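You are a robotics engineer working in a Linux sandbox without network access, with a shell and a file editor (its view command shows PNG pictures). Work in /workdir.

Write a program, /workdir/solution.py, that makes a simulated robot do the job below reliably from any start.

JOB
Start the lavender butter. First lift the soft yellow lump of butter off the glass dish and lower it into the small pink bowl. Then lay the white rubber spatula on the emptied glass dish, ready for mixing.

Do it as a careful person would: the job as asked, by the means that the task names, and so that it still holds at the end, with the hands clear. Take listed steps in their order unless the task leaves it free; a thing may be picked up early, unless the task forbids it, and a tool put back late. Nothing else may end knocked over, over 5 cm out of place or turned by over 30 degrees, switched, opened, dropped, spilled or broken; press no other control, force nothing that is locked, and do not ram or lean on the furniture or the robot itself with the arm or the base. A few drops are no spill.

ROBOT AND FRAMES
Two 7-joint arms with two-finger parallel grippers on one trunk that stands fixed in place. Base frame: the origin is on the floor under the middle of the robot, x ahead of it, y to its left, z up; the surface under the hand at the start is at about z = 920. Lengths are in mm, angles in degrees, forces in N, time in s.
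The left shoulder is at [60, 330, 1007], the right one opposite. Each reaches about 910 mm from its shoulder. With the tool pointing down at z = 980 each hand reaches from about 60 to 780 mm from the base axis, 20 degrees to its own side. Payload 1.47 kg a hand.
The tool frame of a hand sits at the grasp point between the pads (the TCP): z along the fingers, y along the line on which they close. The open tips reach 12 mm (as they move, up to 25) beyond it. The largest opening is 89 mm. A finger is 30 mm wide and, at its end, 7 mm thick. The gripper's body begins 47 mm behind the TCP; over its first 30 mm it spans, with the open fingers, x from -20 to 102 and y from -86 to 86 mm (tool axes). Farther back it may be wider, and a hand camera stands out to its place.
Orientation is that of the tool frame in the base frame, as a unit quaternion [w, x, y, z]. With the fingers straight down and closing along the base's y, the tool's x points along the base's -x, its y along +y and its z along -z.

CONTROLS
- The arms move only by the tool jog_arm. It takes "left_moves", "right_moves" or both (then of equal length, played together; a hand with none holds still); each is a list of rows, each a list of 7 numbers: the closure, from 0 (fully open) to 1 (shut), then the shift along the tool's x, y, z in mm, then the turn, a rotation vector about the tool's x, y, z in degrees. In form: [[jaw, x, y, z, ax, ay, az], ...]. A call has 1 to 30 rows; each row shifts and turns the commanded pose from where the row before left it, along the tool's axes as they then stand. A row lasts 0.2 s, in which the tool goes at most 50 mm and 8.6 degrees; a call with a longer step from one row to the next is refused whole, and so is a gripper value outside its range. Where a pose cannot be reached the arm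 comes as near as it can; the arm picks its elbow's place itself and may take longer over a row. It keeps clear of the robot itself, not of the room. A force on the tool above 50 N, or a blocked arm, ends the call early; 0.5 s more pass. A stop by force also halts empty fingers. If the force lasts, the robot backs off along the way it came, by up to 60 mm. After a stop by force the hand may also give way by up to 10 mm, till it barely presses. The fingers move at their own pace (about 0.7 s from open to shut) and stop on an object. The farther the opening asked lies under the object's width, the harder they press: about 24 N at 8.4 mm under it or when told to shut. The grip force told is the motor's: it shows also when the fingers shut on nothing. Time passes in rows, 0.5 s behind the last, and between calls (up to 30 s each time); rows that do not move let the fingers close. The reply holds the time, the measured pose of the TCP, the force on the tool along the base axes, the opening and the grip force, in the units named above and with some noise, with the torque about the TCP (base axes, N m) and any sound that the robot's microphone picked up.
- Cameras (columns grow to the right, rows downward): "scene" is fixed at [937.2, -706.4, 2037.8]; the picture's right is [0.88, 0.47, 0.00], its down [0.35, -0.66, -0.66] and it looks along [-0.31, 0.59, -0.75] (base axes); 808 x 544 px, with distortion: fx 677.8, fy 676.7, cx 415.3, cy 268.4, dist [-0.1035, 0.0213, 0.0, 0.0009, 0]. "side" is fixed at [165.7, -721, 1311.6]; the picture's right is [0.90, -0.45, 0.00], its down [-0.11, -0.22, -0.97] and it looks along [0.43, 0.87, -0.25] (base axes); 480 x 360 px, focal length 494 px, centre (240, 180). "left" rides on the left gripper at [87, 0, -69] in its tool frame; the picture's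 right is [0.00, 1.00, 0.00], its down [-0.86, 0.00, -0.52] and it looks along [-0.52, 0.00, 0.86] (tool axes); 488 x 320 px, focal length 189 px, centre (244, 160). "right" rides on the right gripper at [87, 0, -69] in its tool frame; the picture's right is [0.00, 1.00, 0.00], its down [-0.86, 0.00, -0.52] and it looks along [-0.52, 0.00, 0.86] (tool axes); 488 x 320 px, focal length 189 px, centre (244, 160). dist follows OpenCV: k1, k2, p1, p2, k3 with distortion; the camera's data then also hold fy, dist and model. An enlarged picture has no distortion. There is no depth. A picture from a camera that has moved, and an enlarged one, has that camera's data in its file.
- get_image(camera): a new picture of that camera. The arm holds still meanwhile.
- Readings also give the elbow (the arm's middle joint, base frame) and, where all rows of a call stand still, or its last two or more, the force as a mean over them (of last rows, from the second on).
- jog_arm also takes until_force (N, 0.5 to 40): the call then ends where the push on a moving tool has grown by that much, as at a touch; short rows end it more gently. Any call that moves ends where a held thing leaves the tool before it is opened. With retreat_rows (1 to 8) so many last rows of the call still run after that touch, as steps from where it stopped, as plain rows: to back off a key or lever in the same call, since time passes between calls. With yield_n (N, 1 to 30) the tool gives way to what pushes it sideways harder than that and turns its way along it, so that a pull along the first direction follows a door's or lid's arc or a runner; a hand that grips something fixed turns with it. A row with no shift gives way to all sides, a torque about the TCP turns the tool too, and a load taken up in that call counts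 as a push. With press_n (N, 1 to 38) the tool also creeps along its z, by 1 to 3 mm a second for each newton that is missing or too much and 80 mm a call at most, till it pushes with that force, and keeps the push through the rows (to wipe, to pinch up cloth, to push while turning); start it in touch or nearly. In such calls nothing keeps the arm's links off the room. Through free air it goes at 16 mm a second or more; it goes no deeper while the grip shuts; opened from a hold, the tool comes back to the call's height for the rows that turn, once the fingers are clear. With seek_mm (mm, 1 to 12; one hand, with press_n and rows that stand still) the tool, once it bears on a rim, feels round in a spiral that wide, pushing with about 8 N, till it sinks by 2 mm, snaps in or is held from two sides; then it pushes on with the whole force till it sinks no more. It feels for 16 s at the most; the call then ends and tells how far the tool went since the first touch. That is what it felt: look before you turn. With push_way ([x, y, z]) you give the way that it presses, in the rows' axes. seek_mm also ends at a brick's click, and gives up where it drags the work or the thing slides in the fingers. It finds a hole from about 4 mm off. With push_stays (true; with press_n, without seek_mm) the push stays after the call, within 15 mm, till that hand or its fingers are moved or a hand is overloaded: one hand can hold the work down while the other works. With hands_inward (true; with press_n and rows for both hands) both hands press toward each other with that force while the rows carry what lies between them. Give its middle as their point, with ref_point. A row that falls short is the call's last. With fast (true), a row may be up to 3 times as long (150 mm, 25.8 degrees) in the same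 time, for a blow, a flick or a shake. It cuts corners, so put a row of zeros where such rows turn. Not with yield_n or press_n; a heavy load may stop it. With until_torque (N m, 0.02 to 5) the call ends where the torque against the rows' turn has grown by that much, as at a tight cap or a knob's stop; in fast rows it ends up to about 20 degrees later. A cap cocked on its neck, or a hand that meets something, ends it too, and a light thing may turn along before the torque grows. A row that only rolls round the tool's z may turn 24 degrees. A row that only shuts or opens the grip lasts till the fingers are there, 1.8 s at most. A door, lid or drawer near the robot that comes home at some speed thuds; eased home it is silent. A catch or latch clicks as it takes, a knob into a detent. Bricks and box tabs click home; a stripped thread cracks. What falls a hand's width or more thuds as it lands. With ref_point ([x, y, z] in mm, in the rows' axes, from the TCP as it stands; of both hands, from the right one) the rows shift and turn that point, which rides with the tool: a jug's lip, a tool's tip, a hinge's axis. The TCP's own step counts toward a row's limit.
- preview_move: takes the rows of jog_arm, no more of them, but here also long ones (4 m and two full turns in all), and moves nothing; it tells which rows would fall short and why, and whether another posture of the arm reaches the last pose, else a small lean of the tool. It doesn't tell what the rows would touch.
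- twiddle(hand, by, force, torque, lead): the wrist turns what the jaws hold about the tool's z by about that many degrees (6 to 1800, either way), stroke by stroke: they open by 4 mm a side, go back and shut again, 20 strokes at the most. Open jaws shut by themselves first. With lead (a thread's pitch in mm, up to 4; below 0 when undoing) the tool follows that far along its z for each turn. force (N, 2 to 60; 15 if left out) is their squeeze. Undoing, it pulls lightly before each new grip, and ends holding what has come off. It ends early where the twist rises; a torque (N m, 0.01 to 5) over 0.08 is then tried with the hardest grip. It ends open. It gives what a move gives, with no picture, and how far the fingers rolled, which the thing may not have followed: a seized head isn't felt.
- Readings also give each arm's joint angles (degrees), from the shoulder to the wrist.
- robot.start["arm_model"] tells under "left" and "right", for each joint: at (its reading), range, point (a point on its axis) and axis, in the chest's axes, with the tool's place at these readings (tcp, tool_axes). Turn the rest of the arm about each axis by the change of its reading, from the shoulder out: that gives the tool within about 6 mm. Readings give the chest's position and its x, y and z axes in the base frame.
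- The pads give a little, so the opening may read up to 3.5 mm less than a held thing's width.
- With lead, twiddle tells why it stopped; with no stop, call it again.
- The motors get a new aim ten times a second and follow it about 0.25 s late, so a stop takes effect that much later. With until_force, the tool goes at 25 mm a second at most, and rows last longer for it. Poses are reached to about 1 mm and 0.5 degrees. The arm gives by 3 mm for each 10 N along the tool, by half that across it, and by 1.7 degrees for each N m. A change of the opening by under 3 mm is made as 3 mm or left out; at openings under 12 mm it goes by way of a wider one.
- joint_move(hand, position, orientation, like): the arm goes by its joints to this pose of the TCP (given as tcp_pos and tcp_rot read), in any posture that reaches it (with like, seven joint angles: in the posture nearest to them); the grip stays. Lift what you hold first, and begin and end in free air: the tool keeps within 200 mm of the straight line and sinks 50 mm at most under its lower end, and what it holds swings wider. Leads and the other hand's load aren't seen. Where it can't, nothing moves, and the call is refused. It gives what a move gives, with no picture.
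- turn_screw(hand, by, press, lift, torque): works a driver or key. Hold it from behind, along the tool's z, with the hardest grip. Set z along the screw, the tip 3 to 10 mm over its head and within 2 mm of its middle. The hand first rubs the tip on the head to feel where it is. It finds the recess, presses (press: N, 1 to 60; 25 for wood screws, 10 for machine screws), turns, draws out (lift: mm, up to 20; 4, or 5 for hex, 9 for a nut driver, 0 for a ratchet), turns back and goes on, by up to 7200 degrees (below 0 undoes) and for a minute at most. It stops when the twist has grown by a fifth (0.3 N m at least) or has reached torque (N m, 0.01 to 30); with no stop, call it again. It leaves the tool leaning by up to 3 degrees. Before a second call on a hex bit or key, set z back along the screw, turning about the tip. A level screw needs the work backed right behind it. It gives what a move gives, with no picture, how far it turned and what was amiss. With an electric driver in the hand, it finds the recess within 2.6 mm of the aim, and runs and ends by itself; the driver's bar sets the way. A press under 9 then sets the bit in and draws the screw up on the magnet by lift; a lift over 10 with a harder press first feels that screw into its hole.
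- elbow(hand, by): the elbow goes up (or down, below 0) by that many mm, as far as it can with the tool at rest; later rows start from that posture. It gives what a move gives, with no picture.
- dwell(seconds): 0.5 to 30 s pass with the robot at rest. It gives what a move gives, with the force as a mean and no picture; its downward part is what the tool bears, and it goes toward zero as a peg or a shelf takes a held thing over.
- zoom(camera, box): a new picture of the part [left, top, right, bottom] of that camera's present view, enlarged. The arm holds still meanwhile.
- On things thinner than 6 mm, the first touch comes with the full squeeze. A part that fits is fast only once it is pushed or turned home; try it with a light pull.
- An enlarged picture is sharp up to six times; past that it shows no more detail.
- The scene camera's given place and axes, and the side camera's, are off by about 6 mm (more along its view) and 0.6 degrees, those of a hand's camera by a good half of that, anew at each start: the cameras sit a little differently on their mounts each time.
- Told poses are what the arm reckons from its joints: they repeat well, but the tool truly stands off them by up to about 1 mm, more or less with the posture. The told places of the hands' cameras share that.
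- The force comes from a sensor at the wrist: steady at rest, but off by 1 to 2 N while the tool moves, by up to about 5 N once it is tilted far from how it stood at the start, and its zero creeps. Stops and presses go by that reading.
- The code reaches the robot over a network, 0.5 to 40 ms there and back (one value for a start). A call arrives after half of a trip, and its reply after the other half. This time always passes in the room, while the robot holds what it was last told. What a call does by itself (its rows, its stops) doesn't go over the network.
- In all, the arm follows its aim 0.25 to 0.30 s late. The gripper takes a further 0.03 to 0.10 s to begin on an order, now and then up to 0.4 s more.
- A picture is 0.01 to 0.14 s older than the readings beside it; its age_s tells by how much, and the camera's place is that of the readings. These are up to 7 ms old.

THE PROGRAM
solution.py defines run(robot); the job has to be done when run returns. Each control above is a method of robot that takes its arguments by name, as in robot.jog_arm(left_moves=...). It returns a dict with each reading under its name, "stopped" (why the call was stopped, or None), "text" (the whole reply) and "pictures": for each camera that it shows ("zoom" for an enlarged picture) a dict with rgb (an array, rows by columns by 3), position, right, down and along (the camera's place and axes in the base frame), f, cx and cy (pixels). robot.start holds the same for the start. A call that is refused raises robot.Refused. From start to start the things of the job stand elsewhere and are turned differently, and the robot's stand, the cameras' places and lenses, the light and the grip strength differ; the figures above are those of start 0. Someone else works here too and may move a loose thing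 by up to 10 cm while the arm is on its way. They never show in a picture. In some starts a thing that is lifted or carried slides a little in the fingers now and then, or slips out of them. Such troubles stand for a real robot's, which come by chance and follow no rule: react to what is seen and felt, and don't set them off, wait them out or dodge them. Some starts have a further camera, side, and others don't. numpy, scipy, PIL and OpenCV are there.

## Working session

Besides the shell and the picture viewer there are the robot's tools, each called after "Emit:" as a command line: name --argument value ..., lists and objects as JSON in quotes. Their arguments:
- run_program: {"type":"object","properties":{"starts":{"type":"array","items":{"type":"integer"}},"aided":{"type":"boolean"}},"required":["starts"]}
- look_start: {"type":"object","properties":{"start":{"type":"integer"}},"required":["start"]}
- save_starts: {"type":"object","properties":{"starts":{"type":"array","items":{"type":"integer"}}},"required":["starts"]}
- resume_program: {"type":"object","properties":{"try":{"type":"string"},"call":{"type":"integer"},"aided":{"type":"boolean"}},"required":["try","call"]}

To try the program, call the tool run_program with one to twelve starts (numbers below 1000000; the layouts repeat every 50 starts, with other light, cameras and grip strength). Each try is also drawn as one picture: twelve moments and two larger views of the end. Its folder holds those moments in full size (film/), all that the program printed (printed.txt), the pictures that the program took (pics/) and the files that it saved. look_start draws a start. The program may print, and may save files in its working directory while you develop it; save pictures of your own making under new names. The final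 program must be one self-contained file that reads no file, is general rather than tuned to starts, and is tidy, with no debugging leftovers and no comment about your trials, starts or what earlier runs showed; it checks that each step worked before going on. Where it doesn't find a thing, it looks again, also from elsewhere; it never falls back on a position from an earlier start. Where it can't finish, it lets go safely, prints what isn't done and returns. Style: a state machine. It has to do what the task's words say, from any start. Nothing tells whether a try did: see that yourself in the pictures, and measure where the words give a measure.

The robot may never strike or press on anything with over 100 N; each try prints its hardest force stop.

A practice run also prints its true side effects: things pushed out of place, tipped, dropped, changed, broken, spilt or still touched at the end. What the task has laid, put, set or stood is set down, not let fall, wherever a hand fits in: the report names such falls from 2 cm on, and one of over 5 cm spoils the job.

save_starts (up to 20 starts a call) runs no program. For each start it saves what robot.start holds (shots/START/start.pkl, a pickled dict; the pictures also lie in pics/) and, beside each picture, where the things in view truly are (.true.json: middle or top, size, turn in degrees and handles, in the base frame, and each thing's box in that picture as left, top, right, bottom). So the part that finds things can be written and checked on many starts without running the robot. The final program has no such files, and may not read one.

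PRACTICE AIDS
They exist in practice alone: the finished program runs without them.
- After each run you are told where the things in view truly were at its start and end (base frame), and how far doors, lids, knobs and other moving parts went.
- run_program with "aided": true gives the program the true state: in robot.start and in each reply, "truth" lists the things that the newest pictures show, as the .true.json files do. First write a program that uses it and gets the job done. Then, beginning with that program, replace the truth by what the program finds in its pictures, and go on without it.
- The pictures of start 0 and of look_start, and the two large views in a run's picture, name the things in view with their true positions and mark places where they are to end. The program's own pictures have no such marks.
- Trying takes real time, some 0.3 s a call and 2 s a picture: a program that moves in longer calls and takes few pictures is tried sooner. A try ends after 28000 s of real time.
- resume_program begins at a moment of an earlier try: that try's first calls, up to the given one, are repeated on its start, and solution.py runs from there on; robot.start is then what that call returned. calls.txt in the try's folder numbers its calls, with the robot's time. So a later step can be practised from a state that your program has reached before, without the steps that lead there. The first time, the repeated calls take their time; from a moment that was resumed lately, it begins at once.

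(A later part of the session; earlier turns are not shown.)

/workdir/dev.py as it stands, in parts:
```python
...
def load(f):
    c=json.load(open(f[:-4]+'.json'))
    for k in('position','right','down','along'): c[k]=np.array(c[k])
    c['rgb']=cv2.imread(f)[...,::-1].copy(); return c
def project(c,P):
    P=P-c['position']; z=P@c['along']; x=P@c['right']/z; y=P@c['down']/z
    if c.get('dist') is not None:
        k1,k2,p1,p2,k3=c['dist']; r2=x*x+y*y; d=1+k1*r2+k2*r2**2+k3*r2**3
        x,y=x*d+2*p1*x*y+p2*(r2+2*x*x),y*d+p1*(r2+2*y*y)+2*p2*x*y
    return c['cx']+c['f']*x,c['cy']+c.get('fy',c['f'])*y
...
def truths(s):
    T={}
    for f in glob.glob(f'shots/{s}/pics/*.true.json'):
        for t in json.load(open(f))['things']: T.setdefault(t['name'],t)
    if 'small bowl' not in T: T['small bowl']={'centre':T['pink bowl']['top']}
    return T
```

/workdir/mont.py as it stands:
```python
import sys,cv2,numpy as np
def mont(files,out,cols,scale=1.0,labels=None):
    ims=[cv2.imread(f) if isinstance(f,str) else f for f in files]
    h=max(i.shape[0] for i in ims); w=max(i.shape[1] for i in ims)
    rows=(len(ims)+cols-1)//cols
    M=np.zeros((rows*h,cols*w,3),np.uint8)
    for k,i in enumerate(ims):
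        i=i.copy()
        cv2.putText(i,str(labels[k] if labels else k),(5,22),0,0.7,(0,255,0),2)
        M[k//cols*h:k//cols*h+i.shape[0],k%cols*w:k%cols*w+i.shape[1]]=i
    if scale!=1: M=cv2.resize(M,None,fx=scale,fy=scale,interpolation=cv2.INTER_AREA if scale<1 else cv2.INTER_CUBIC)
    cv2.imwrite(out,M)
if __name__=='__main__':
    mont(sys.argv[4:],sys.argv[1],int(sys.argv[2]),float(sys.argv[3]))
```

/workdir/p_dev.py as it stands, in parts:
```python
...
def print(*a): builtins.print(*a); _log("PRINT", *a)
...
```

Emit:
run_program --starts '[11,13,14,15,16,17,18,19,20,21]' --aided true

```text
start 11: the program ran to its end; ended at 103 s after 59 calls; force stops 0; side effects: none; picture: runs/011_start11/film.png
truly, at the start (base frame, mm): butter lump middle [536.0, -76.0, 938.0]; pink bowl top [568.0, 177.0, 927.0], turned 21.0 degrees; rubber spatula middle [785.0, 2.0, 928.0], turned 83.0 degrees; glass dish middle [535.0, -74.0, 935.0], turned 76.0 degrees; teaspoon middle [425.0, 17.0, 928.0], turned -83.0 degrees; small bowl middle [568.0, 177.0, 957.0], turned 21.0 degrees; corn cob middle [528.0, 448.0, 1077.0], turned -90.0 degrees; corn cob middle [604.0, 476.0, 1076.0], turned 90.0 degrees; chicken drumstick middle [679.0, 397.0, 1066.0]; jar cap middle [625.0, -259.0, 1032.0], turned 117.0 degrees
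truly, at the end (base frame, mm): butter lump middle [564.0, 168.0, 943.0]; pink bowl top [568.0, 176.0, 927.0], turned 20.0 degrees; rubber spatula middle [528.0, -71.0, 953.0], turned 29.0 degrees; glass dish middle [535.0, -74.0, 935.0], turned 76.0 degrees; corn cob middle [528.0, 448.0, 1077.0], turned -90.0 degrees; corn cob middle [604.0, 476.0, 1076.0], turned 90.0 degrees; grill plate middle [642.0, 478.0, 1048.0], turned 90.0 degrees; chicken drumstick middle [679.0, 397.0, 1066.0]; dish towel middle [549.0, -354.0, 938.0], its own corners [[624.0, -317.0, 934.0], [623.0, -388.0, 927.0], [642.0, -387.0, 939.0], [654.0, -339.0, 926.0]], 20% lying open; chicken thigh middle [702.0, 568.0, 1066.0]; jar cap middle [625.0, -259.0, 1032.0], turned 117.0 degrees; electric grill middle [642.0, 478.0, 980.0], turned 90.0 degrees; lavender sprig middle [523.0, -262.0, 924.0], turned -176.0 degrees; chicken drumstick middle [759.0, 503.0, 1066.0]; chicken thigh middle [752.0, 391.0, 1065.0]
setbacks 0 to_do []

start 13: the program ran to its end; ended at 130 s after 75 calls; force stops 0; side effects: none; picture: runs/011_start13/film.png
truly, at the start (base frame, mm): butter lump middle [486.0, -76.0, 938.0]; pink bowl top [501.0, 179.0, 927.0], turned 75.0 degrees; rubber spatula middle [796.0, 102.0, 928.0], turned 21.0 degrees; glass dish middle [485.0, -74.0, 935.0], turned 76.0 degrees; teaspoon middle [375.0, 17.0, 928.0], turned -83.0 degrees; jar cap middle [575.0, -259.0, 1032.0], turned 117.0 degrees; small bowl middle [501.0, 179.0, 957.0], turned 75.0 degrees; lavender sprig middle [473.0, -262.0, 924.0], turned -176.0 degrees; corn cob middle [478.0, 448.0, 1077.0], turned -90.0 degrees; lavender jar middle [575.0, -259.0, 976.0], turned 117.0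 degrees
truly, at the end (base frame, mm): butter lump middle [518.0, 174.0, 947.0]; pink bowl top [501.0, 178.0, 927.0], turned 74.0 degrees; rubber spatula middle [483.0, -73.0, 953.0], turned -40.0 degrees; glass dish middle [485.0, -74.0, 935.0], turned 76.0 degrees; corn cob middle [478.0, 448.0, 1077.0], turned -90.0 degrees; corn cob middle [554.0, 476.0, 1076.0], turned 90.0 degrees; grill plate middle [592.0, 478.0, 1048.0], turned 90.0 degrees; chicken drumstick middle [629.0, 397.0, 1066.0]; chicken thigh middle [652.0, 568.0, 1066.0]; jar cap middle [575.0, -259.0, 1032.0], turned 117.0 degrees; dish towel middle [499.0, -354.0, 938.0], its own corners [[574.0, -317.0, 934.0], [573.0, -388.0, 927.0], [592.0, -387.0, 939.0], [604.0, -339.0, 926.0]], 20% lying open; electric grill middle [592.0, 478.0, 980.0], turned 90.0 degrees; chicken drumstick middle [709.0, 502.0, 1066.0]; chicken thigh middle [702.0, 391.0, 1065.0]; lavender sprig middle [473.0, -262.0, 924.0], turned -176.0 degrees; lavender jar middle [575.0, -259.0, 976.0], turned 117.0 degrees
TAKE_SPATULA: the fingers closed on no spatula
setbacks 1 to_do []

start 14: the program ran to its end; ended at 96 s after 69 calls; force stops 0; side effects: butter on the floor; picture: runs/011_start14/film.png
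truly, at the start (base frame, mm): butter lump middle [486.0, -76.0, 938.0]; pink bowl top [512.0, 178.0, 927.0], turned 160.0 degrees; rubber spatula middle [863.0, 43.0, 928.0], turned 110.0 degrees; glass dish middle [485.0, -74.0, 935.0], turned 76.0 degrees; jar cap middle [575.0, -259.0, 1032.0], turned 117.0 degrees; lavender sprig middle [473.0, -262.0, 924.0], turned -176.0 degrees; teaspoon middle [375.0, 17.0, 928.0], turned -83.0 degrees; lavender jar middle [575.0, -259.0, 976.0], turned 117.0 degrees; dish towel middle [499.0, -354.0, 938.0], its own corners [[574.0, -317.0, 934.0], [573.0, -388.0, 927.0], [592.0, -387.0, 939.0], [604.0, -339.0, 926.0]], 20% lying open; small bowl middle [512.0, 178.0, 957.0], turned 160.0 degrees; corn cob middle [478.0, 448.0, 1077.0], turned -90.0 degrees; lavender sprig middle [683.0, -325.0, 924.0], turned -170.0 degrees
truly, at the end (base frame, mm): butter lump middle [224.0, 369.0, 16.0]; pink bowl top [517.0, 178.0, 927.0], turned 160.0 degrees; rubber spatula middle [863.0, 43.0, 928.0], turned 110.0 degrees; glass dish middle [485.0, -74.0, 935.0], turned 76.0 degrees; corn cob middle [478.0, 448.0, 1077.0], turned -90.0 degrees; corn cob middle [554.0, 476.0, 1076.0], turned 90.0 degrees; grill plate middle [592.0, 478.0, 1048.0], turned 90.0 degrees; chicken drumstick middle [629.0, 397.0, 1066.0]; chicken thigh middle [652.0, 568.0, 1066.0]; jar cap middle [575.0, -259.0, 1032.0], turned 117.0 degrees; dish towel middle [499.0, -354.0, 938.0], its own corners [[574.0, -317.0, 934.0], [573.0, -388.0, 927.0], [592.0, -387.0, 939.0], [604.0, -339.0, 926.0]], 20% lying open; electric grill middle [592.0, 478.0, 980.0], turned 90.0 degrees; chicken drumstick middle [709.0, 502.0, 1066.0]; chicken thigh middle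 [702.0, 391.0, 1065.0]; lavender sprig middle [473.0, -262.0, 924.0], turned -176.0 degrees; lavender jar middle [575.0, -259.0, 976.0], turned 117.0 degrees
TAKE_BUTTER: there is no safe way to the butter
TAKE_BUTTER: there is no safe way to the butter
TAKE_BUTTER: there is no safe way to the butter
TAKE_BUTTER: there is no safe way to the butter
TAKE_BUTTER: there is no safe way to the butter
TAKE_BUTTER: there is no safe way to the butter
TAKE_BUTTER: there is no safe way to the butter
TAKE_BUTTER: there is no safe way to the butter
TAKE_BUTTER: there is no safe way to the butter
Not done: the butter is not in the bowl.
Not done: the spatula is not on the dish.
setbacks 9 to_do ['butter', 'spatula']

start 15: the program ran to its end; ended at 133 s after 83 calls; force stops 0; side effects: none; picture: runs/011_start15/film.png
truly, at the start (base frame, mm): butter lump middle [536.0, -26.0, 938.0]; pink bowl top [584.0, 208.0, 927.0], turned 90.0 degrees; rubber spatula middle [861.0, 62.0, 928.0], turned 119.0 degrees; glass dish middle [535.0, -24.0, 935.0], turned 76.0 degrees; teaspoon middle [425.0, 67.0, 928.0], turned -83.0 degrees; small bowl middle [584.0, 208.0, 957.0], turned 90.0 degrees; corn cob middle [528.0, 498.0, 1077.0], turned -90.0 degrees; jar cap middle [625.0, -209.0, 1032.0], turned 117.0 degrees; lavender sprig middle [523.0, -212.0, 924.0], turned -176.0 degrees
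truly, at the end (base frame, mm): butter lump middle [592.0, 207.0, 946.0]; pink bowl top [582.0, 210.0, 927.0], turned 88.0 degrees; rubber spatula middle [537.0, -21.0, 953.0], turned 143.0 degrees; glass dish middle [536.0, -24.0, 935.0], turned 76.0 degrees; corn cob middle [528.0, 498.0, 1077.0], turned -90.0 degrees; corn cob middle [604.0, 526.0, 1076.0], turned 90.0 degrees; grill plate middle [642.0, 528.0, 1048.0], turned 90.0 degrees; chicken drumstick middle [679.0, 446.0, 1066.0]; chicken thigh middle [703.0, 618.0, 1066.0]; dish towel middle [549.0, -304.0, 938.0], its own corners [[624.0, -267.0, 934.0], [623.0, -338.0, 927.0], [642.0, -337.0, 939.0], [654.0, -290.0, 926.0]], 20% lying open; electric grill middle [642.0, 528.0, 980.0], turned 90.0 degrees; chicken thigh middle [752.0, 441.0, 1065.0]; jar cap middle [625.0, -209.0, 1032.0], turned 117.0 degrees; chicken drumstick middle [759.0, 552.0, 1066.0]
TAKE_BUTTER: the butter slipped out of the fingers
setbacks 1 to_do []

start 16: the program ran to its end; ended at 104 s after 60 calls; force stops 0; side effects: none; picture: runs/011_start16/film.png
truly, at the start (base frame, mm): butter lump middle [436.0, -26.0, 938.0]; pink bowl top [467.0, 192.0, 927.0], turned -88.0 degrees; rubber spatula middle [690.0, -40.0, 928.0], turned 98.0 degrees; glass dish middle [435.0, -24.0, 935.0], turned 76.0 degrees; small bowl middle [467.0, 192.0, 957.0], turned -88.0 degrees; jar cap middle [525.0, -209.0, 1032.0], turned 117.0 degrees; teaspoon middle [325.0, 67.0, 928.0], turned -83.0 degrees; corn cob middle [428.0, 498.0, 1077.0], turned -90.0 degrees; lavender sprig middle [423.0, -212.0, 924.0], turned -176.0 degrees; lavender jar middle [525.0, -209.0, 976.0], turned 117.0 degrees; chicken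 drumstick middle [579.0, 447.0, 1066.0]; corn cob middle [504.0, 526.0, 1076.0], turned 90.0 degrees; dish towel middle [449.0, -304.0, 938.0], its own corners [[524.0, -267.0, 934.0], [523.0, -338.0, 927.0], [542.0, -337.0, 939.0], [554.0, -289.0, 926.0]], 20% lying open; grill plate middle [542.0, 528.0, 1048.0], turned 90.0 degrees; chicken thigh middle [652.0, 441.0, 1065.0]
truly, at the end (base frame, mm): butter lump middle [469.0, 195.0, 943.0]; rubber spatula middle [442.0, -27.0, 953.0], turned 141.0 degrees; glass dish middle [435.0, -24.0, 935.0], turned 76.0 degrees; corn cob middle [428.0, 498.0, 1077.0], turned -90.0 degrees; corn cob middle [504.0, 526.0, 1076.0], turned 90.0 degrees; grill plate middle [542.0, 528.0, 1048.0], turned 90.0 degrees; chicken drumstick middle [579.0, 447.0, 1066.0]; chicken thigh middle [602.0, 618.0, 1066.0]; chicken thigh middle [652.0, 441.0, 1065.0]; electric grill middle [542.0, 528.0, 980.0], turned 90.0 degrees; chicken drumstick middle [659.0, 552.0, 1066.0]; dish towel middle [449.0, -304.0, 938.0], its own corners [[524.0, -267.0, 934.0], [523.0, -338.0, 927.0], [542.0, -337.0, 939.0], [554.0, -289.0, 926.0]], 20% lying open; jar cap middle [525.0, -209.0, 1032.0], turned 117.0 degrees; large mug middle [626.0, -360.0, 982.0], turned -54.0 degrees; lavender jar middle [525.0, -209.0, 976.0], turned 117.0 degrees; small bowl middle [469.0, 193.0, 957.0], turned -87.0 degrees
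setbacks 0 to_do []

start 17: the program ran to its end; ended at 107 s after 60 calls; force stops 0; side effects: none; picture: runs/011_start17/film.png
truly, at the start (base frame, mm): butter lump middle [436.0, -26.0, 938.0]; pink bowl top [480.0, 186.0, 927.0], turned 176.0 degrees; rubber spatula middle [793.0, 91.0, 928.0], turned 66.0 degrees; glass dish middle [435.0, -24.0, 935.0], turned 76.0 degrees; jar cap middle [525.0, -209.0, 1032.0], turned 117.0 degrees; teaspoon middle [325.0, 67.0, 928.0], turned -83.0 degrees; small bowl middle [480.0, 186.0, 957.0], turned 176.0 degrees; lavender sprig middle [423.0, -212.0, 924.0], turned -176.0 degrees; lavender jar middle [525.0, -209.0, 976.0], turned 117.0 degrees; dish towel middle [449.0, -304.0, 938.0], its own corners [[524.0, -267.0, 934.0], [523.0, -338.0, 927.0], [542.0, -337.0, 939.0], [554.0, -290.0, 926.0]], 20% lying open; corn cob middle [428.0, 498.0, 1077.0], turned -90.0 degrees
truly, at the end (base frame, mm): butter lump middle [481.0, 186.0, 943.0]; pink bowl top [480.0, 187.0, 927.0], turned 175.0 degrees; rubber spatula middle [428.0, -23.0, 953.0], turned 41.0 degrees; glass dish middle [435.0, -24.0, 935.0], turned 76.0 degrees; corn cob middle [428.0, 498.0, 1077.0], turned -90.0 degrees; corn cob middle [504.0, 526.0, 1076.0], turned 90.0 degrees; grill plate middle [542.0, 528.0, 1048.0], turned 90.0 degrees; chicken drumstick middle [579.0, 446.0, 1066.0]; chicken thigh middle [603.0, 618.0, 1066.0]; chicken thigh middle [652.0, 441.0, 1065.0]; electric grill middle [542.0, 528.0, 980.0], turned 90.0 degrees; chicken drumstick middle [659.0, 552.0, 1066.0]; dish towel middle [449.0, -304.0, 938.0], its own corners [[524.0, -267.0, 934.0], [523.0, -338.0, 927.0], [542.0, -337.0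, 939.0], [554.0, -290.0, 926.0]], 20% lying open; jar cap middle [525.0, -209.0, 1032.0], turned 117.0 degrees; large mug middle [626.0, -360.0, 982.0], turned -54.0 degrees; lavender jar middle [525.0, -209.0, 976.0], turned 117.0 degrees
setbacks 0 to_do []

start 18: the program ran to its end; ended at 105 s after 59 calls; force stops 0; side effects: none; picture: runs/011_start18/film.png
truly, at the start (base frame, mm): butter lump middle [536.0, -26.0, 938.0]; pink bowl top [573.0, 242.0, 927.0], turned 175.0 degrees; rubber spatula middle [741.0, -65.0, 928.0], turned -94.0 degrees; glass dish middle [535.0, -24.0, 935.0], turned 76.0 degrees; teaspoon middle [425.0, 67.0, 928.0], turned -83.0 degrees; small bowl middle [573.0, 242.0, 957.0], turned 175.0 degrees; corn cob middle [528.0, 498.0, 1077.0], turned -90.0 degrees; jar cap middle [625.0, -209.0, 1032.0], turned 117.0 degrees; lavender sprig middle [523.0, -212.0, 924.0], turned -176.0 degrees; corn cob middle [604.0, 526.0, 1076.0], turned 90.0 degrees
truly, at the end (base frame, mm): butter lump middle [570.0, 245.0, 942.0]; pink bowl top [573.0, 243.0, 927.0], turned 175.0 degrees; rubber spatula middle [534.0, -19.0, 953.0], turned -140.0 degrees; glass dish middle [535.0, -24.0, 935.0], turned 76.0 degrees; corn cob middle [528.0, 498.0, 1077.0], turned -90.0 degrees; corn cob middle [604.0, 526.0, 1076.0], turned 90.0 degrees; grill plate middle [642.0, 528.0, 1048.0], turned 90.0 degrees; chicken drumstick middle [679.0, 446.0, 1066.0]; dish towel middle [549.0, -304.0, 938.0], its own corners [[624.0, -267.0, 934.0], [623.0, -338.0, 927.0], [642.0, -337.0, 939.0], [654.0, -290.0, 926.0]], 20% lying open; chicken thigh middle [703.0, 618.0, 1066.0]; electric grill middle [642.0, 528.0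, 980.0], turned 90.0 degrees; jar cap middle [625.0, -209.0, 1032.0], turned 117.0 degrees; chicken thigh middle [752.0, 441.0, 1065.0]; small bowl middle [573.0, 243.0, 957.0], turned 175.0 degrees; chicken drumstick middle [759.0, 552.0, 1066.0]
setbacks 0 to_do []

start 19: the program ran to its end; ended at 123 s after 75 calls; force stops 0; side effects: none; picture: runs/011_start19/film.png
truly, at the start (base frame, mm): butter lump middle [486.0, -76.0, 938.0]; pink bowl top [510.0, 167.0, 927.0], turned -29.0 degrees; rubber spatula middle [771.0, 168.0, 928.0], turned -178.0 degrees; glass dish middle [485.0, -74.0, 935.0], turned 76.0 degrees; jar cap middle [575.0, -259.0, 1032.0], turned 117.0 degrees; teaspoon middle [375.0, 17.0, 928.0], turned -83.0 degrees; lavender sprig middle [473.0, -262.0, 924.0], turned -176.0 degrees; lavender jar middle [575.0, -259.0, 976.0], turned 117.0 degrees; dish towel middle [499.0, -354.0, 938.0], its own corners [[574.0, -317.0, 934.0], [573.0, -388.0, 927.0], [592.0, -387.0, 939.0], [604.0, -340.0, 926.0]], 20% lying open; small bowl middle [510.0, 167.0, 957.0], turned -29.0 degrees; corn cob middle [478.0, 448.0, 1077.0], turned -90.0 degrees
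truly, at the end (base frame, mm): butter lump middle [502.0, 167.0, 942.0]; pink bowl top [510.0, 167.0, 927.0], turned -29.0 degrees; rubber spatula middle [486.0, -75.0, 953.0], turned 160.0 degrees; glass dish middle [485.0, -74.0, 935.0], turned 76.0 degrees; corn cob middle [478.0, 448.0, 1077.0], turned -90.0 degrees; corn cob middle [554.0, 476.0, 1076.0], turned 90.0 degrees; grill plate middle [592.0, 478.0, 1048.0], turned 90.0 degrees; chicken drumstick middle [629.0, 396.0, 1066.0]; chicken thigh middle [653.0, 568.0, 1066.0]; jar cap middle [575.0, -259.0, 1032.0], turned 117.0 degrees; dish towel middle [499.0, -354.0, 938.0], its own corners [[574.0, -317.0, 934.0], [573.0, -388.0, 927.0], [592.0, -387.0, 939.0], [604.0, -340.0, 926.0]], 20% lying open; electric grill middle [592.0, 478.0, 980.0], turned 90.0 degrees; chicken drumstick middle [709.0, 502.0, 1066.0]; chicken thigh middle [702.0, 391.0, 1065.0]; lavender sprig middle [473.0, -262.0, 924.0], turned -176.0 degrees; lavender jar middle [575.0, -259.0, 976.0], turned 117.0 degrees
truly, parts that move: grill dial turns from 0 (shut) to 230 (open) degrees: 0 at the start, 0 to 0 on the way, 0 at the end
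TAKE_SPATULA: the fingers closed on no spatula
setbacks 1 to_do []

start 20: the program ran to its end; ended at 126 s after 72 calls; force stops 0; side effects: none; picture: runs/011_start20/film.png
truly, at the start (base frame, mm): butter lump middle [486.0, -76.0, 938.0]; pink bowl top [540.0, 199.0, 927.0], turned -88.0 degrees; rubber spatula middle [788.0, 123.0, 928.0], turned -85.0 degrees; glass dish middle [485.0, -74.0, 935.0], turned 76.0 degrees; jar cap middle [575.0, -259.0, 1032.0], turned 117.0 degrees; teaspoon middle [375.0, 17.0, 928.0], turned -83.0 degrees; corn cob middle [478.0, 448.0, 1077.0], turned -90.0 degrees; small bowl middle [540.0, 199.0, 957.0], turned -88.0 degrees; lavender sprig middle [473.0, -262.0, 924.0], turned -176.0 degrees; lavender jar middle [575.0, -259.0, 976.0], turned 117.0 degrees; corn cob middle [554.0, 476.0, 1076.0], turned 90.0 degrees; chicken drumstick middle [629.0, 396.0, 1066.0]; dish towel middle [499.0, -354.0, 938.0], its own corners [[574.0, -317.0, 934.0], [573.0, -388.0, 927.0], [592.0, -387.0, 939.0], [604.0, -340.0, 926.0]], 20% lying open; grill plate middle [592.0, 478.0, 1048.0], turned 90.0 degrees; chicken thigh middle [702.0, 391.0, 1065.0]
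truly, at the end (base frame, mm): butter lump middle [516.0, 188.0, 948.0]; pink bowl top [537.0, 199.0, 927.0], turned -87.0 degrees; rubber spatula middle [483.0, -78.0, 953.0], turned 140.0 degrees; glass dish middle [485.0, -74.0, 935.0], turned 76.0 degrees; corn cob middle [478.0, 448.0, 1077.0], turned -90.0 degrees; corn cob middle [554.0, 476.0, 1076.0], turned 90.0 degrees; grill plate middle [592.0, 478.0, 1048.0], turned 90.0 degrees; chicken drumstick middle [629.0, 396.0, 1066.0]; chicken thigh middle [653.0, 568.0, 1066.0]; jar cap middle [575.0, -259.0, 1032.0], turned 117.0 degrees; dish towel middle [499.0, -354.0, 938.0], its own corners [[574.0, -317.0, 934.0], [573.0, -388.0, 927.0], [592.0, -387.0, 939.0], [604.0, -340.0, 926.0]], 20% lying open; electric grill middle [592.0, 478.0, 980.0], turned 90.0 degrees; chicken drumstick middle [709.0, 502.0, 1066.0]; chicken thigh middle [702.0, 391.0, 1065.0]; lavender sprig middle [473.0, -262.0, 924.0], turned -176.0 degrees; lavender jar middle [575.0, -259.0, 976.0], turned 117.0 degrees
setbacks 0 to_do []

start 21: the program ran to its end; ended at 101 s after 60 calls; force stops 0; side effects: none; picture: runs/011_start21/film.png
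truly, at the start (base frame, mm): butter lump middle [486.0, -26.0, 938.0]; pink bowl top [534.0, 208.0, 927.0], turned 90.0 degrees; rubber spatula middle [660.0, -9.0, 928.0], turned 92.0 degrees; glass dish middle [485.0, -24.0, 935.0], turned 76.0 degrees; jar cap middle [575.0, -209.0, 1032.0], turned 117.0 degrees; lavender sprig middle [473.0, -212.0, 924.0], turned -176.0 degrees; lavender jar middle [575.0, -209.0, 976.0], turned 117.0 degrees; dish towel middle [499.0, -304.0, 938.0], its own corners [[574.0, -267.0, 934.0], [573.0, -338.0, 927.0], [592.0, -337.0, 939.0], [604.0, -290.0, 926.0]], 20% lying open; teaspoon middle [375.0, 67.0, 928.0], turned -83.0 degrees; small bowl middle [534.0, 208.0, 957.0], turned 90.0 degrees; corn cob middle [478.0, 498.0, 1077.0], turned -90.0 degrees; lavender sprig middle [683.0, -275.0, 924.0], turned -170.0 degrees; chicken drumstick middle [629.0, 446.0, 1066.0]; large mug middle [676.0, -360.0, 982.0], turned -54.0 degrees; corn cob middle [554.0, 526.0, 1076.0], turned 90.0 degrees
truly, at the end (base frame, mm): butter lump middle [532.0, 205.0, 942.0]; pink bowl top [531.0, 208.0, 927.0], turned 91.0 degrees; rubber spatula middle [490.0, -25.0, 953.0], turned 90.0 degrees; glass dish middle [485.0, -24.0, 935.0], turned 76.0 degrees; corn cob middle [478.0, 498.0, 1077.0], turned -90.0 degrees; corn cob middle [554.0, 526.0, 1076.0], turned 90.0 degrees; grill plate middle [592.0, 528.0, 1048.0], turned 90.0 degrees; chicken drumstick middle [629.0, 446.0, 1066.0]; chicken thigh middle [653.0, 618.0, 1066.0]; electric grill middle [592.0, 528.0, 980.0], turned 90.0 degrees; chicken thigh middle [702.0, 441.0, 1065.0]; dish towel middle [499.0, -304.0, 938.0], its own corners [[574.0, -267.0, 934.0], [573.0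, -338.0, 927.0], [592.0, -337.0, 939.0], [604.0, -290.0, 926.0]], 20% lying open; chicken drumstick middle [709.0, 552.0, 1066.0]; jar cap middle [575.0, -209.0, 1032.0], turned 117.0 degrees; large mug middle [676.0, -360.0, 982.0], turned -54.0 degrees; lavender sprig middle [473.0, -212.0, 924.0], turned -176.0 degrees
setbacks 0 to_do []
```

```bash
cd /workdir && sed -n 18,62p runs/011_start14/log.txt | sed -E 's/ q \[.*elb [0-9]+//' | cut -c1-175; echo; echo =====15; sed -n 28,75p runs/011_start15/log.txt | sed -E 's/ q \[.*elb [0-9]+//' | cut -c1-175
```

```text
   plan left [485.0, -90.0, 944.0] 48 0 open 72.0 along 0.0  cost 1.4 0.0 room 20 20 top 1280 stretch 552 cpu 0.1
7 t22.3 jog l n29 f ask89 [483.5, -88.8, 1023.1] [47.8, 0.6, 0.1] w 88.8 0.0 F [0.0, 0.2, 0.1] 
8 get_image {'camera': 'left'}
   find butter cam [542.0, -24.0, 1094.0] 140.0 ([491.3, -76.4, 940.0], 81.0, 46, 2486.0)
   plan left [491.0, -76.0, 944.0] 81 0 open 72.0 along 0.0  cost 0.2 0.0 room 20 20 top 1024 stretch 548 cpu 0.0
9 t24.3 jog l n7 f ask89 [491.5, -76.5, 1023.4] [81.0, -0.5, -0.2] w 88.8 0.0 F [-0.2, 0.2, -0.1] 
10 get_image {'camera': 'left'}
   find butter cam [505.0, 10.0, 1093.0] 140.0 ([490.6, -73.8, 940.0], 93.0, 44, 2581.0)
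   plan left [491.0, -74.0, 944.0] 93 0 open 72.0 along 0.0  cost 0.1 0.0 room 20 20 top 1024 stretch 546 cpu 0.0
11 t25.4 jog l n2 f ask72 [490.3, -74.3, 1024.8] [93.0, 0.1, -0.1] w 72.0 0.1 F [0.0, 0.0, 0.2] 
12 t28.7 jog l n14 f6.0 ask72 [490.8, -73.8, 956.1] [92.9, 0.1, 0.4] w 72.0 0.2 F [-0.1, -0.1, 0.4] 
13 t30.6 jog l n17 f3.0 ask72 [490.7, -74.1, 942.9] [92.9, 0.1, 0.2] w 72.0 0.1 F [-0.6, 0.0, 1.3] stopped in row 7 (left hand): the force 
   felt None -1.0 pitch 0
14 t31.4 jog l n1 f ask72 [490.7, -73.7, 949.9] [92.9, 0.1, 0.4] w 72.0 0.1 F [-0.2, -0.1, 0.2] 
15 t32.7 jog l n3 f ask48 [490.5, -73.9, 950.2] [92.9, 0.1, 0.4] w 48.0 0.4 F [-0.4, -0.1, 0.6] 
   TRUE butter lump [490.0, -76.0, 938.0] None None 968.0
16 t33.9 jog l n3 f ask44 [490.4, -73.9, 950.3] [92.9, 0.1, 0.4] w 44.4 1.1 F [-0.5, -0.1, 0.6] 
17 t35.0 jog l n3 f ask41 [490.6, -74.0, 950.4] [92.9, 0.2, 0.5] w 40.8 4.2 F [-0.3, 0.2, 1.0] 
18 t37.1 jog l n3 f ask38 [490.1, -74.0, 949.9] [92.9, 0.1, 0.1] w 37.5 0.0 F [-0.3, 0.1, -0.1] stopped in row 3 (left hand): the held t
19 t38.2 jog l n3 f ask34 [490.1, -74.0, 950.1] [92.9, 0.1, 0.1] w 35.1 3.7 F [-0.3, -0.1, 0.8] 
20 t40.1 jog l n3 f ask31 [490.1, -74.1, 950.3] [92.9, 0.0, 0.2] w 32.4 8.6 F [-0.4, 0.1, 2.2] 
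21 t42.1 jog l n7 f ask31 [490.2, -73.6, 1041.8] [92.8, 0.1, 0.1] w 32.4 8.1 F [-0.1, -0.2, -0.3] 
   TRUE butter lump [491.0, -75.0, 1031.0] None None 1062.0
   plan left [508.0, 165.0, 956.0] 93 0 open 55.0 along 0.0  cost 0.8 0.0 room 20 20 top 1042 stretch 446 cpu 0.1
22 t45.1 jog l n12 f ask31 [507.0, 164.5, 1041.9] [92.8, -0.0, 0.0] w 32.4 8.3 F [-0.2, 0.3, -0.2] 
   TRUE butter lump [507.0, 163.0, 1032.0] None None 1063.0
23 get_image {'camera': 'left'}
   find bowl cam [503.0, 252.0, 1112.0] 140.0 ([516.5, 178.5, 994.0], 0.0, 0, 0.89)
   plan left [516.0, 178.0, 956.0] 93 0 open 55.0 along 0.0  cost 0.1 0.0 room 20 20 top 1042 stretch 450 cpu 0.0
24 t46.1 jog l n1 f ask31 [516.5, 178.7, 1042.0] [92.8, 0.1, 0.1] w 32.4 8.0 F [-0.4, -0.1, -0.6] 
   TRUE butter lump [517.0, 178.0, 1032.0] None None 1063.0
25 get_image {'camera': 'left'}
   find bowl cam [513.0, 266.0, 1112.0] 140.0 ([516.5, 178.5, 994.0], 0.0, 0, 0.87)
   plan left [516.0, 178.0, 956.0] 93 0 open 55.0 along 0.0  cost 0.0 0.0 room 20 20 top 1042 stretch 450 cpu 0.0
26 t47.0 jog l n1 f ask31 [516.3, 178.9, 1042.2] [92.8, 0.1, 0.1] w 32.4 7.5 F [-0.1, 0.0, -0.3] 
27 t50.5 jog l n15 f5.0 ask31 [516.8, 178.2, 967.2] [92.8, -0.3, -0.2] w 32.4 7.9 F [-0.4, -0.1, -0.1] 
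   TRUE butter lump [517.0, 177.0, 957.0] None None 988.0
28 t52.4 jog l n16 f2.0 ask31 [517.2, 178.0, 953.8] [92.8, -0.3, -0.3] w 32.4 8.2 F [-0.6, 0.1, 0.9] stopped in row 7 (left hand): the force 
   TRUE butter lump [518.0, 177.0, 944.0] None None 975.0
   felt butter -1.9 pitch 0
29 t53.5 jog l n2 f ask46 [516.9, 177.9, 953.8] [92.8, -0.3, -0.3] w 45.9 0.1 F [0.0, -0.2, 0.4] 
   TRUE butter lump [523.0, 177.0, 944.0] None None 975.0
   TRUE small bowl [517.0, 178.0, 957.0] 160.0 0 [920.0, 994.0]
30 t55.3 jog l n6 f ask46 [516.4, 178.3, 1041.5] [92.8, 0.2, 0.2] w 46.5 0.2 F [-0.2, 0.1, -0.4] 
   TRUE butter lump [518.0, 165.0, 1010.0] None None 1039.0

=====15
12 t27.2 jog l n16 f3.0 ask72 [534.1, -26.5, 943.7] [92.8, 0.2, -0.1] w 72.0 0.0 F [0.5, -0.4, 0.6] stopped in row 6 (left hand): the force 
   felt None -0.2 pitch 0
13 t27.9 jog l n1 f ask72 [533.5, -26.0, 950.6] [92.8, 0.4, -0.1] w 72.0 0.0 F [0.0, -0.2, -0.1] 
14 t29.3 jog l n3 f ask48 [533.6, -26.0, 950.7] [92.8, 0.4, -0.3] w 47.9 0.1 F [0.4, -0.2, 0.2] 
15 t30.4 jog l n3 f ask44 [533.6, -26.0, 950.8] [92.8, 0.4, -0.3] w 44.5 1.7 F [-0.1, -0.2, 0.3] 
16 t32.0 jog l n3 f ask41 [533.6, -26.0, 951.0] [92.8, 0.4, -0.3] w 40.9 4.0 F [0.1, -0.1, 0.6] 
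17 t33.9 jog l n3 f ask38 [533.5, -26.3, 951.5] [92.8, 0.2, -0.1] w 38.1 4.4 F [0.1, 0.0, 1.8] 
   TRUE butter lump [533.0, -26.0, 939.0] None None 970.0
18 t35.7 jog l n7 f ask38 [533.2, -26.0, 1041.3] [92.8, 0.3, -0.3] w 35.6 0.0 F [0.1, -0.3, 0.0] stopped in row 7 (left hand): the held t
   TRUE butter lump [550.0, -25.0, 942.0] None None 964.0
19 t36.9 jog l n3 f ask38 [533.2, -26.0, 1041.1] [92.8, 0.3, -0.2] w 35.6 0.0 F [-0.1, -0.3, -0.3] 
   TRUE butter lump [551.0, -29.0, 942.0] None None 960.0
PRINT TAKE_BUTTER: the butter slipped out of the fingers
20 t37.9 jog l n1 f ask51 [533.2, -26.0, 1041.1] [92.8, 0.3, -0.2] w 50.7 0.1 F [0.1, -0.1, -0.3] 
21 t39.8 jog l n7 f ask51 [455.0, 33.7, 1239.4] [92.8, 0.3, -0.3] w 50.7 0.2 F [0.1, 0.1, -0.4] 
22 t41.4 joi l n1 f ask89 [368.9, 470.4, 1279.4] [115.0, -20.5, 0.0] w 50.7 0.1 F [0.3, -0.2, 0.4] 
23 t42.6 jog l n1 f ask89 [370.1, 469.9, 1279.8] [115.1, -20.1, 0.2] w 88.8 0.0 F [-0.1, -0.3, 0.0] 
24 get_image {'camera': 'scene'}
25 get_image {'camera': 'left'}
26 get_image {'camera': 'right'}
   find dish cam [1016.0, 534.0, 1659.0] 140.0 ([545.0, -5.0, 922.0], 0.0, 0, 0.81)
   find bowl cam [1016.0, 534.0, 1659.0] 140.0 ([592.5, 222.5, 994.0], 0.0, 0, 0.95)
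   find butter cam [1016.0, 534.0, 1659.0] 140.0 ([557.1, -10.9, 940.0], 48.0, 64, 3318.0)
   find spatula cam [1016.0, 534.0, 1659.0] 140.0 ([866.2, 77.5, 929.0], 119.0, 0, 0.9)
   plan left [557.0, -11.0, 944.0] 48 0 open 72.0 along 0.0  cost 1.3 0.0 room 20 20 top 1280 stretch 558 cpu 0.2
27 t50.3 jog l n27 f ask89 [557.5, -9.6, 1024.1] [48.4, 0.3, 0.0] w 88.8 0.0 F [-0.4, 0.0, 0.2] 
28 get_image {'camera': 'left'}
   find butter cam [615.0, 56.0, 1094.0] 140.0 ([543.1, -36.6, 940.0], 3.0, 67, 3664.0)
   plan left [543.0, -37.0, 944.0] 3 0 open 72.0 along 0.0  cost 0.4 0.0 room 20 20 top 1024 stretch 561 cpu 0.1
29 t52.4 jog l n7 f ask89 [543.4, -36.8, 1023.7] [2.4, 0.1, -0.2] w 88.8 0.1 F [0.4, -0.1, 0.0] 
30 get_image {'camera': 'left'}
   find butter cam [630.0, -32.0, 1094.0] 140.0 ([545.9, -24.1, 940.0], 177.0, 53, 2979.0)
   plan left [546.0, -24.0, 944.0] -3 0 open 72.0 along 0.0  cost 0.1 0.0 room 20 20 top 1024 stretch 556 cpu 0.0
31 t53.3 jog l n1 f ask89 [545.6, -23.8, 1024.7] [-2.7, -0.2, 0.1] w 88.8 0.0 F [-0.1, -0.1, 0.1] 
32 get_image {'camera': 'left'}
   find butter cam [633.0, -28.0, 1094.0] 140.0 ([546.0, -24.5, 940.0], 177.0, 54, 3036.0)
   plan left [546.0, -25.0, 944.0] -3 0 open 72.0 along 0.0  cost 0.0 0.0 room 20 20 top 1025 stretch 557 cpu 0.0
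33 t54.1 jog l n1 f ask72 [546.1, -24.2, 1023.1] [-2.7, -0.2, 0.1] w 71.7 0.1 F [-0.3, -0.3, -0.2] 
34 t57.5 jog l n14 f6.0 ask72 [546.3, -24.8, 955.4] [-3.3, 0.2, -0.2] w 71.7 0.0 F [0.2, -0.1, -0.2] 
35 t59.4 jog l n16 f3.0 ask72 [546.1, -25.1, 943.4] [-3.3, 0.2, -0.2] w 72.0 0.4 F [-0.1, -0.2, 0.7] stopped in row 7 (left hand): the force 
   felt None -0.5 pitch 0
36 t60.1 jog l n1 f ask72 [546.1, -24.7, 951.2] [-3.3, 0.4, -0.2] w 71.7 0.1 F [0.1, 0.0, -0.1] 
37 t61.7 jog l n3 f ask48 [546.2, -24.7, 951.4] [-3.3, 0.4, -0.2] w 47.6 0.0 F [0.1, -0.1, 0.0] 
38 t62.8 jog l n3 f ask44 [546.2, -24.7, 951.4] [-3.3, 0.4, -0.2] w 44.8 0.2 F [0.0, -0.4, 0.0] 
39 t64.0 jog l n3 f ask41 [546.2, -24.8, 951.6] [-3.3, 0.4, -0.2] w 42.0 4.1 F [0.0, -0.4, 0.2] 
40 t65.3 jog l n3 f ask38 [546.3, -24.9, 951.7] [-3.3, 0.4, -0.3] w 38.9 4.1 F [0.0, -0.2, 1.6] 
41 t66.7 jog l n3 f ask34 [546.3, -25.0, 952.2] [-3.3, 0.5, -0.3] w 35.6 8.2 F [0.0, -0.4, 2.5] 
42 t68.4 jog l n6 f ask34 [545.8, -25.1, 1040.8] [-3.3, 0.4, -0.3] w 35.3 6.9 F [0.2, -0.3, -0.6] 
```

View /workdir/runs/011_start14/film.png

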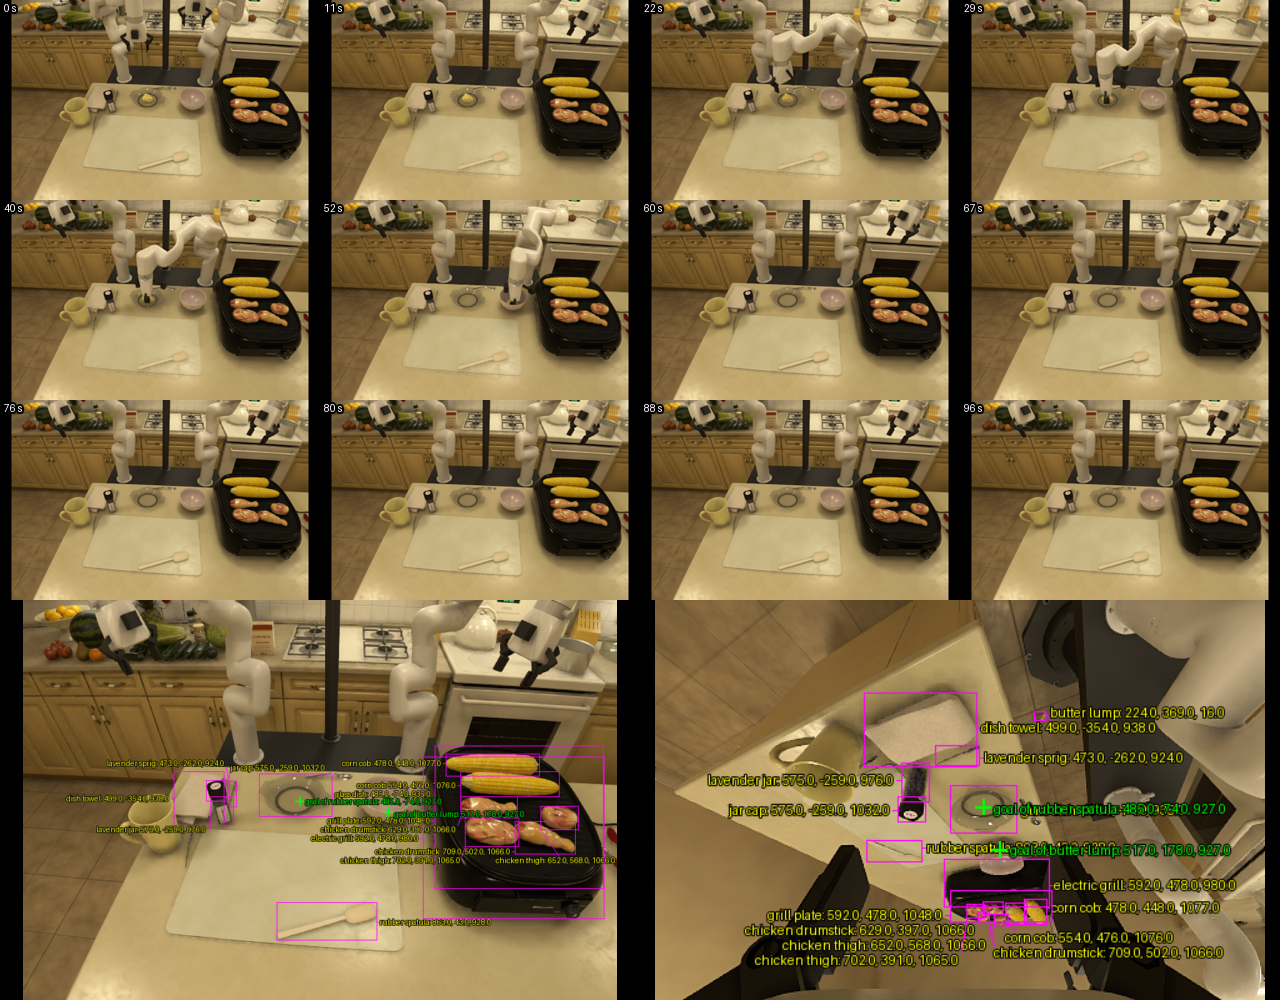

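```bash
cd /workdir && python3 - <<'E'
from dev import *
import numpy as np
ims=[]
def crop(f,P,half):
    p=load(f); x,y=project(p,np.array(P,float)); r=int(half*p['f']/np.linalg.norm(p['position']-P))
    im=cv2.getRectSubPix(p['rgb'][...,::-1].copy(),(2*r,2*r),(float(x),float(y))); return cv2.resize(im,(340,340),interpolation=cv2.INTER_CUBIC)
for s in (0,2,5,9):
    f=glob.glob(f'shots/{s}/pics/*side.png')
    if f: ims.append(crop(f[0],truths(s)['butter lump']['centre'],50))
L=sorted(glob.glob('runs/011_start15/pics/*_left.png')); print(L)
for f in L[2:4]: ims.append(crop(f,[536,-26,940],60))
for f in L[5:8]: ims.append(crop(f,[546,-26,940],60))
for f in L[8:10]: 
    p=load(f); ims.append(cv2.resize(p['rgb'][100:320,134:354,::-1],(340,340)))
mont(ims,'v/a.png',4)
E
for s in 13 19; do echo == $s; grep -B16 PRINT runs/011_start$s/log.txt | sed -E 's/ q \[.*elb [0-9]+//' | cut -c1-175; done
```

```text
['runs/011_start15/pics/000_left.png', 'runs/011_start15/pics/006_left.png', 'runs/011_start15/pics/010_left.png', 'runs/011_start15/pics/012_left.png', 'runs/011_start15/pics/032_left.png', 'runs/011_start15/pics/036_left.png', 'runs/011_start15/pics/038_left.png', 'runs/011_start15/pics/040_left.png', 'runs/011_start15/pics/055_left.png', 'runs/011_start15/pics/057_left.png', 'runs/011_start15/pics/070_left.png', 'runs/011_start15/pics/075_left.png', 'runs/011_start15/pics/077_left.png', 'runs/011_start15/pics/088_left.png', 'runs/011_start15/pics/090_left.png', 'runs/011_start15/pics/102_left.png']
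== 13
   plan left [809.0, 102.0, 951.0] 21 35 open 50.0 along 12.0  cost 3.5 0.0 room 20 20 top 1280 stretch 619 cpu 0.3
35 t67.4 jog l n28 f ask89 [768.5, 87.1, 1009.9] [21.1, 35.0, 0.3] w 89.0 0.0 F [-0.9, -0.6, 0.4] 
36 get_image {'camera': 'left'}
   find spatula cam [798.0, 97.0, 1116.0] 140.0 ([795.0, 101.2, 929.0], 20.0, 0, 0.94)
   plan left [808.0, 106.0, 951.0] 20 30 open 50.0 along 12.0  cost 1.5 0.0 room 20 20 top 1016 stretch 629 cpu 0.1
37 t70.1 jog l n2 f ask89 [772.6, 92.0, 1016.8] [19.4, 30.1, 0.0] w 89.0 0.0 F [-0.7, -0.7, 1.1] 
38 get_image {'camera': 'left'}
   find spatula cam [810.0, 105.0, 1121.0] 140.0 ([796.2, 101.2, 929.0], 20.0, 0, 0.95)
   plan left [809.0, 106.0, 951.0] 20 30 open 50.0 along 12.0  cost 1.5 0.0 room 20 20 top 1017 stretch 630 cpu 0.1
39 t73.1 jog l n1 f ask50 [774.0, 94.1, 1016.2] [20.1, 30.1, 0.1] w 49.9 0.1 F [-0.4, -0.7, 0.4] 
40 t76.3 jog l n13 f6.0 ask50 [809.2, 105.5, 962.8] [20.3, 30.1, 0.0] w 49.9 0.1 F [-0.7, -0.9, 0.7] 
   TRUE rubber spatula [794.0, 32.0, 928.0] 10.0 1 [922.0, 934.0]
41 t78.1 jog l n16 f3.0 ask50 [809.1, 105.3, 951.0] [20.3, 30.1, 0.0] w 49.9 0.0 F [-0.8, -0.4, 1.4] stopped in row 7 (left hand): the force 
   felt None -0.1 pitch 30
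42 t78.9 jog l n1 f ask50 [809.2, 105.1, 954.3] [20.1, 30.1, 0.1] w 49.9 0.1 F [-0.6, -0.6, 0.7] 
43 t80.1 jog l n1 f ask0 [809.2, 105.1, 954.4] [20.1, 30.1, 0.1] w 0.0 23.0 F [-0.5, -1.0, 0.7] 
PRINT TAKE_SPATULA: the fingers closed on no spatula
== 19
   plan left [749.0, 167.0, 949.0] 2 10 open 50.0 along 12.0  cost 2.2 0.0 room 20 20 top 1280 stretch 616 cpu 0.1
35 t64.7 jog l n27 f ask89 [736.4, 167.9, 1022.3] [2.2, 10.1, 0.2] w 88.8 0.0 F [-0.3, 0.4, 0.3] 
36 get_image {'camera': 'left'}
   find spatula cam [810.0, 171.0, 1106.0] 140.0 ([773.8, 167.5, 929.0], 182.0, 0, 0.98)
   plan left [763.0, 167.0, 950.0] 2 15 open 50.0 along 12.0  cost 0.8 0.0 room 20 20 top 1022 stretch 609 cpu 0.1
37 t67.0 jog l n1 f ask89 [744.1, 166.9, 1022.7] [1.7, 14.8, 0.0] w 88.8 0.0 F [-0.3, 0.5, 0.6] 
38 get_image {'camera': 'left'}
   find spatula cam [811.0, 169.0, 1112.0] 140.0 ([772.5, 168.8, 929.0], 182.0, 0, 0.98)
   plan left [762.0, 168.0, 950.0] 2 15 open 50.0 along 12.0  cost 0.8 0.0 room 20 20 top 1023 stretch 607 cpu 0.2
39 t69.9 jog l n1 f ask50 [742.5, 167.2, 1022.5] [2.2, 14.9, -0.1] w 50.0 0.0 F [-0.2, 0.5, 0.6] 
40 t73.0 jog l n13 f6.0 ask50 [761.9, 168.5, 961.7] [2.2, 14.9, -0.1] w 50.0 0.2 F [-0.6, 0.2, 1.0] 
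   TRUE rubber spatula [728.0, 125.0, 928.0] -171.0 1 [922.0, 934.0]
41 t74.7 jog l n16 f3.0 ask50 [762.2, 168.7, 950.6] [2.2, 14.9, -0.1] w 50.0 0.0 F [-0.3, 0.3, 0.8] stopped in row 6 (left hand): the force 
   felt None 0.9 pitch 15
42 t75.4 jog l n1 f ask50 [761.5, 167.5, 954.6] [1.8, 15.2, 0.2] w 50.0 0.0 F [0.1, 1.0, 0.7] 
43 t76.6 jog l n1 f ask0 [762.0, 167.9, 955.1] [2.0, 15.2, 0.1] w 0.0 22.6 F [0.0, 0.2, 0.8] 
PRINT TAKE_SPATULA: the fingers closed on no spatula
```

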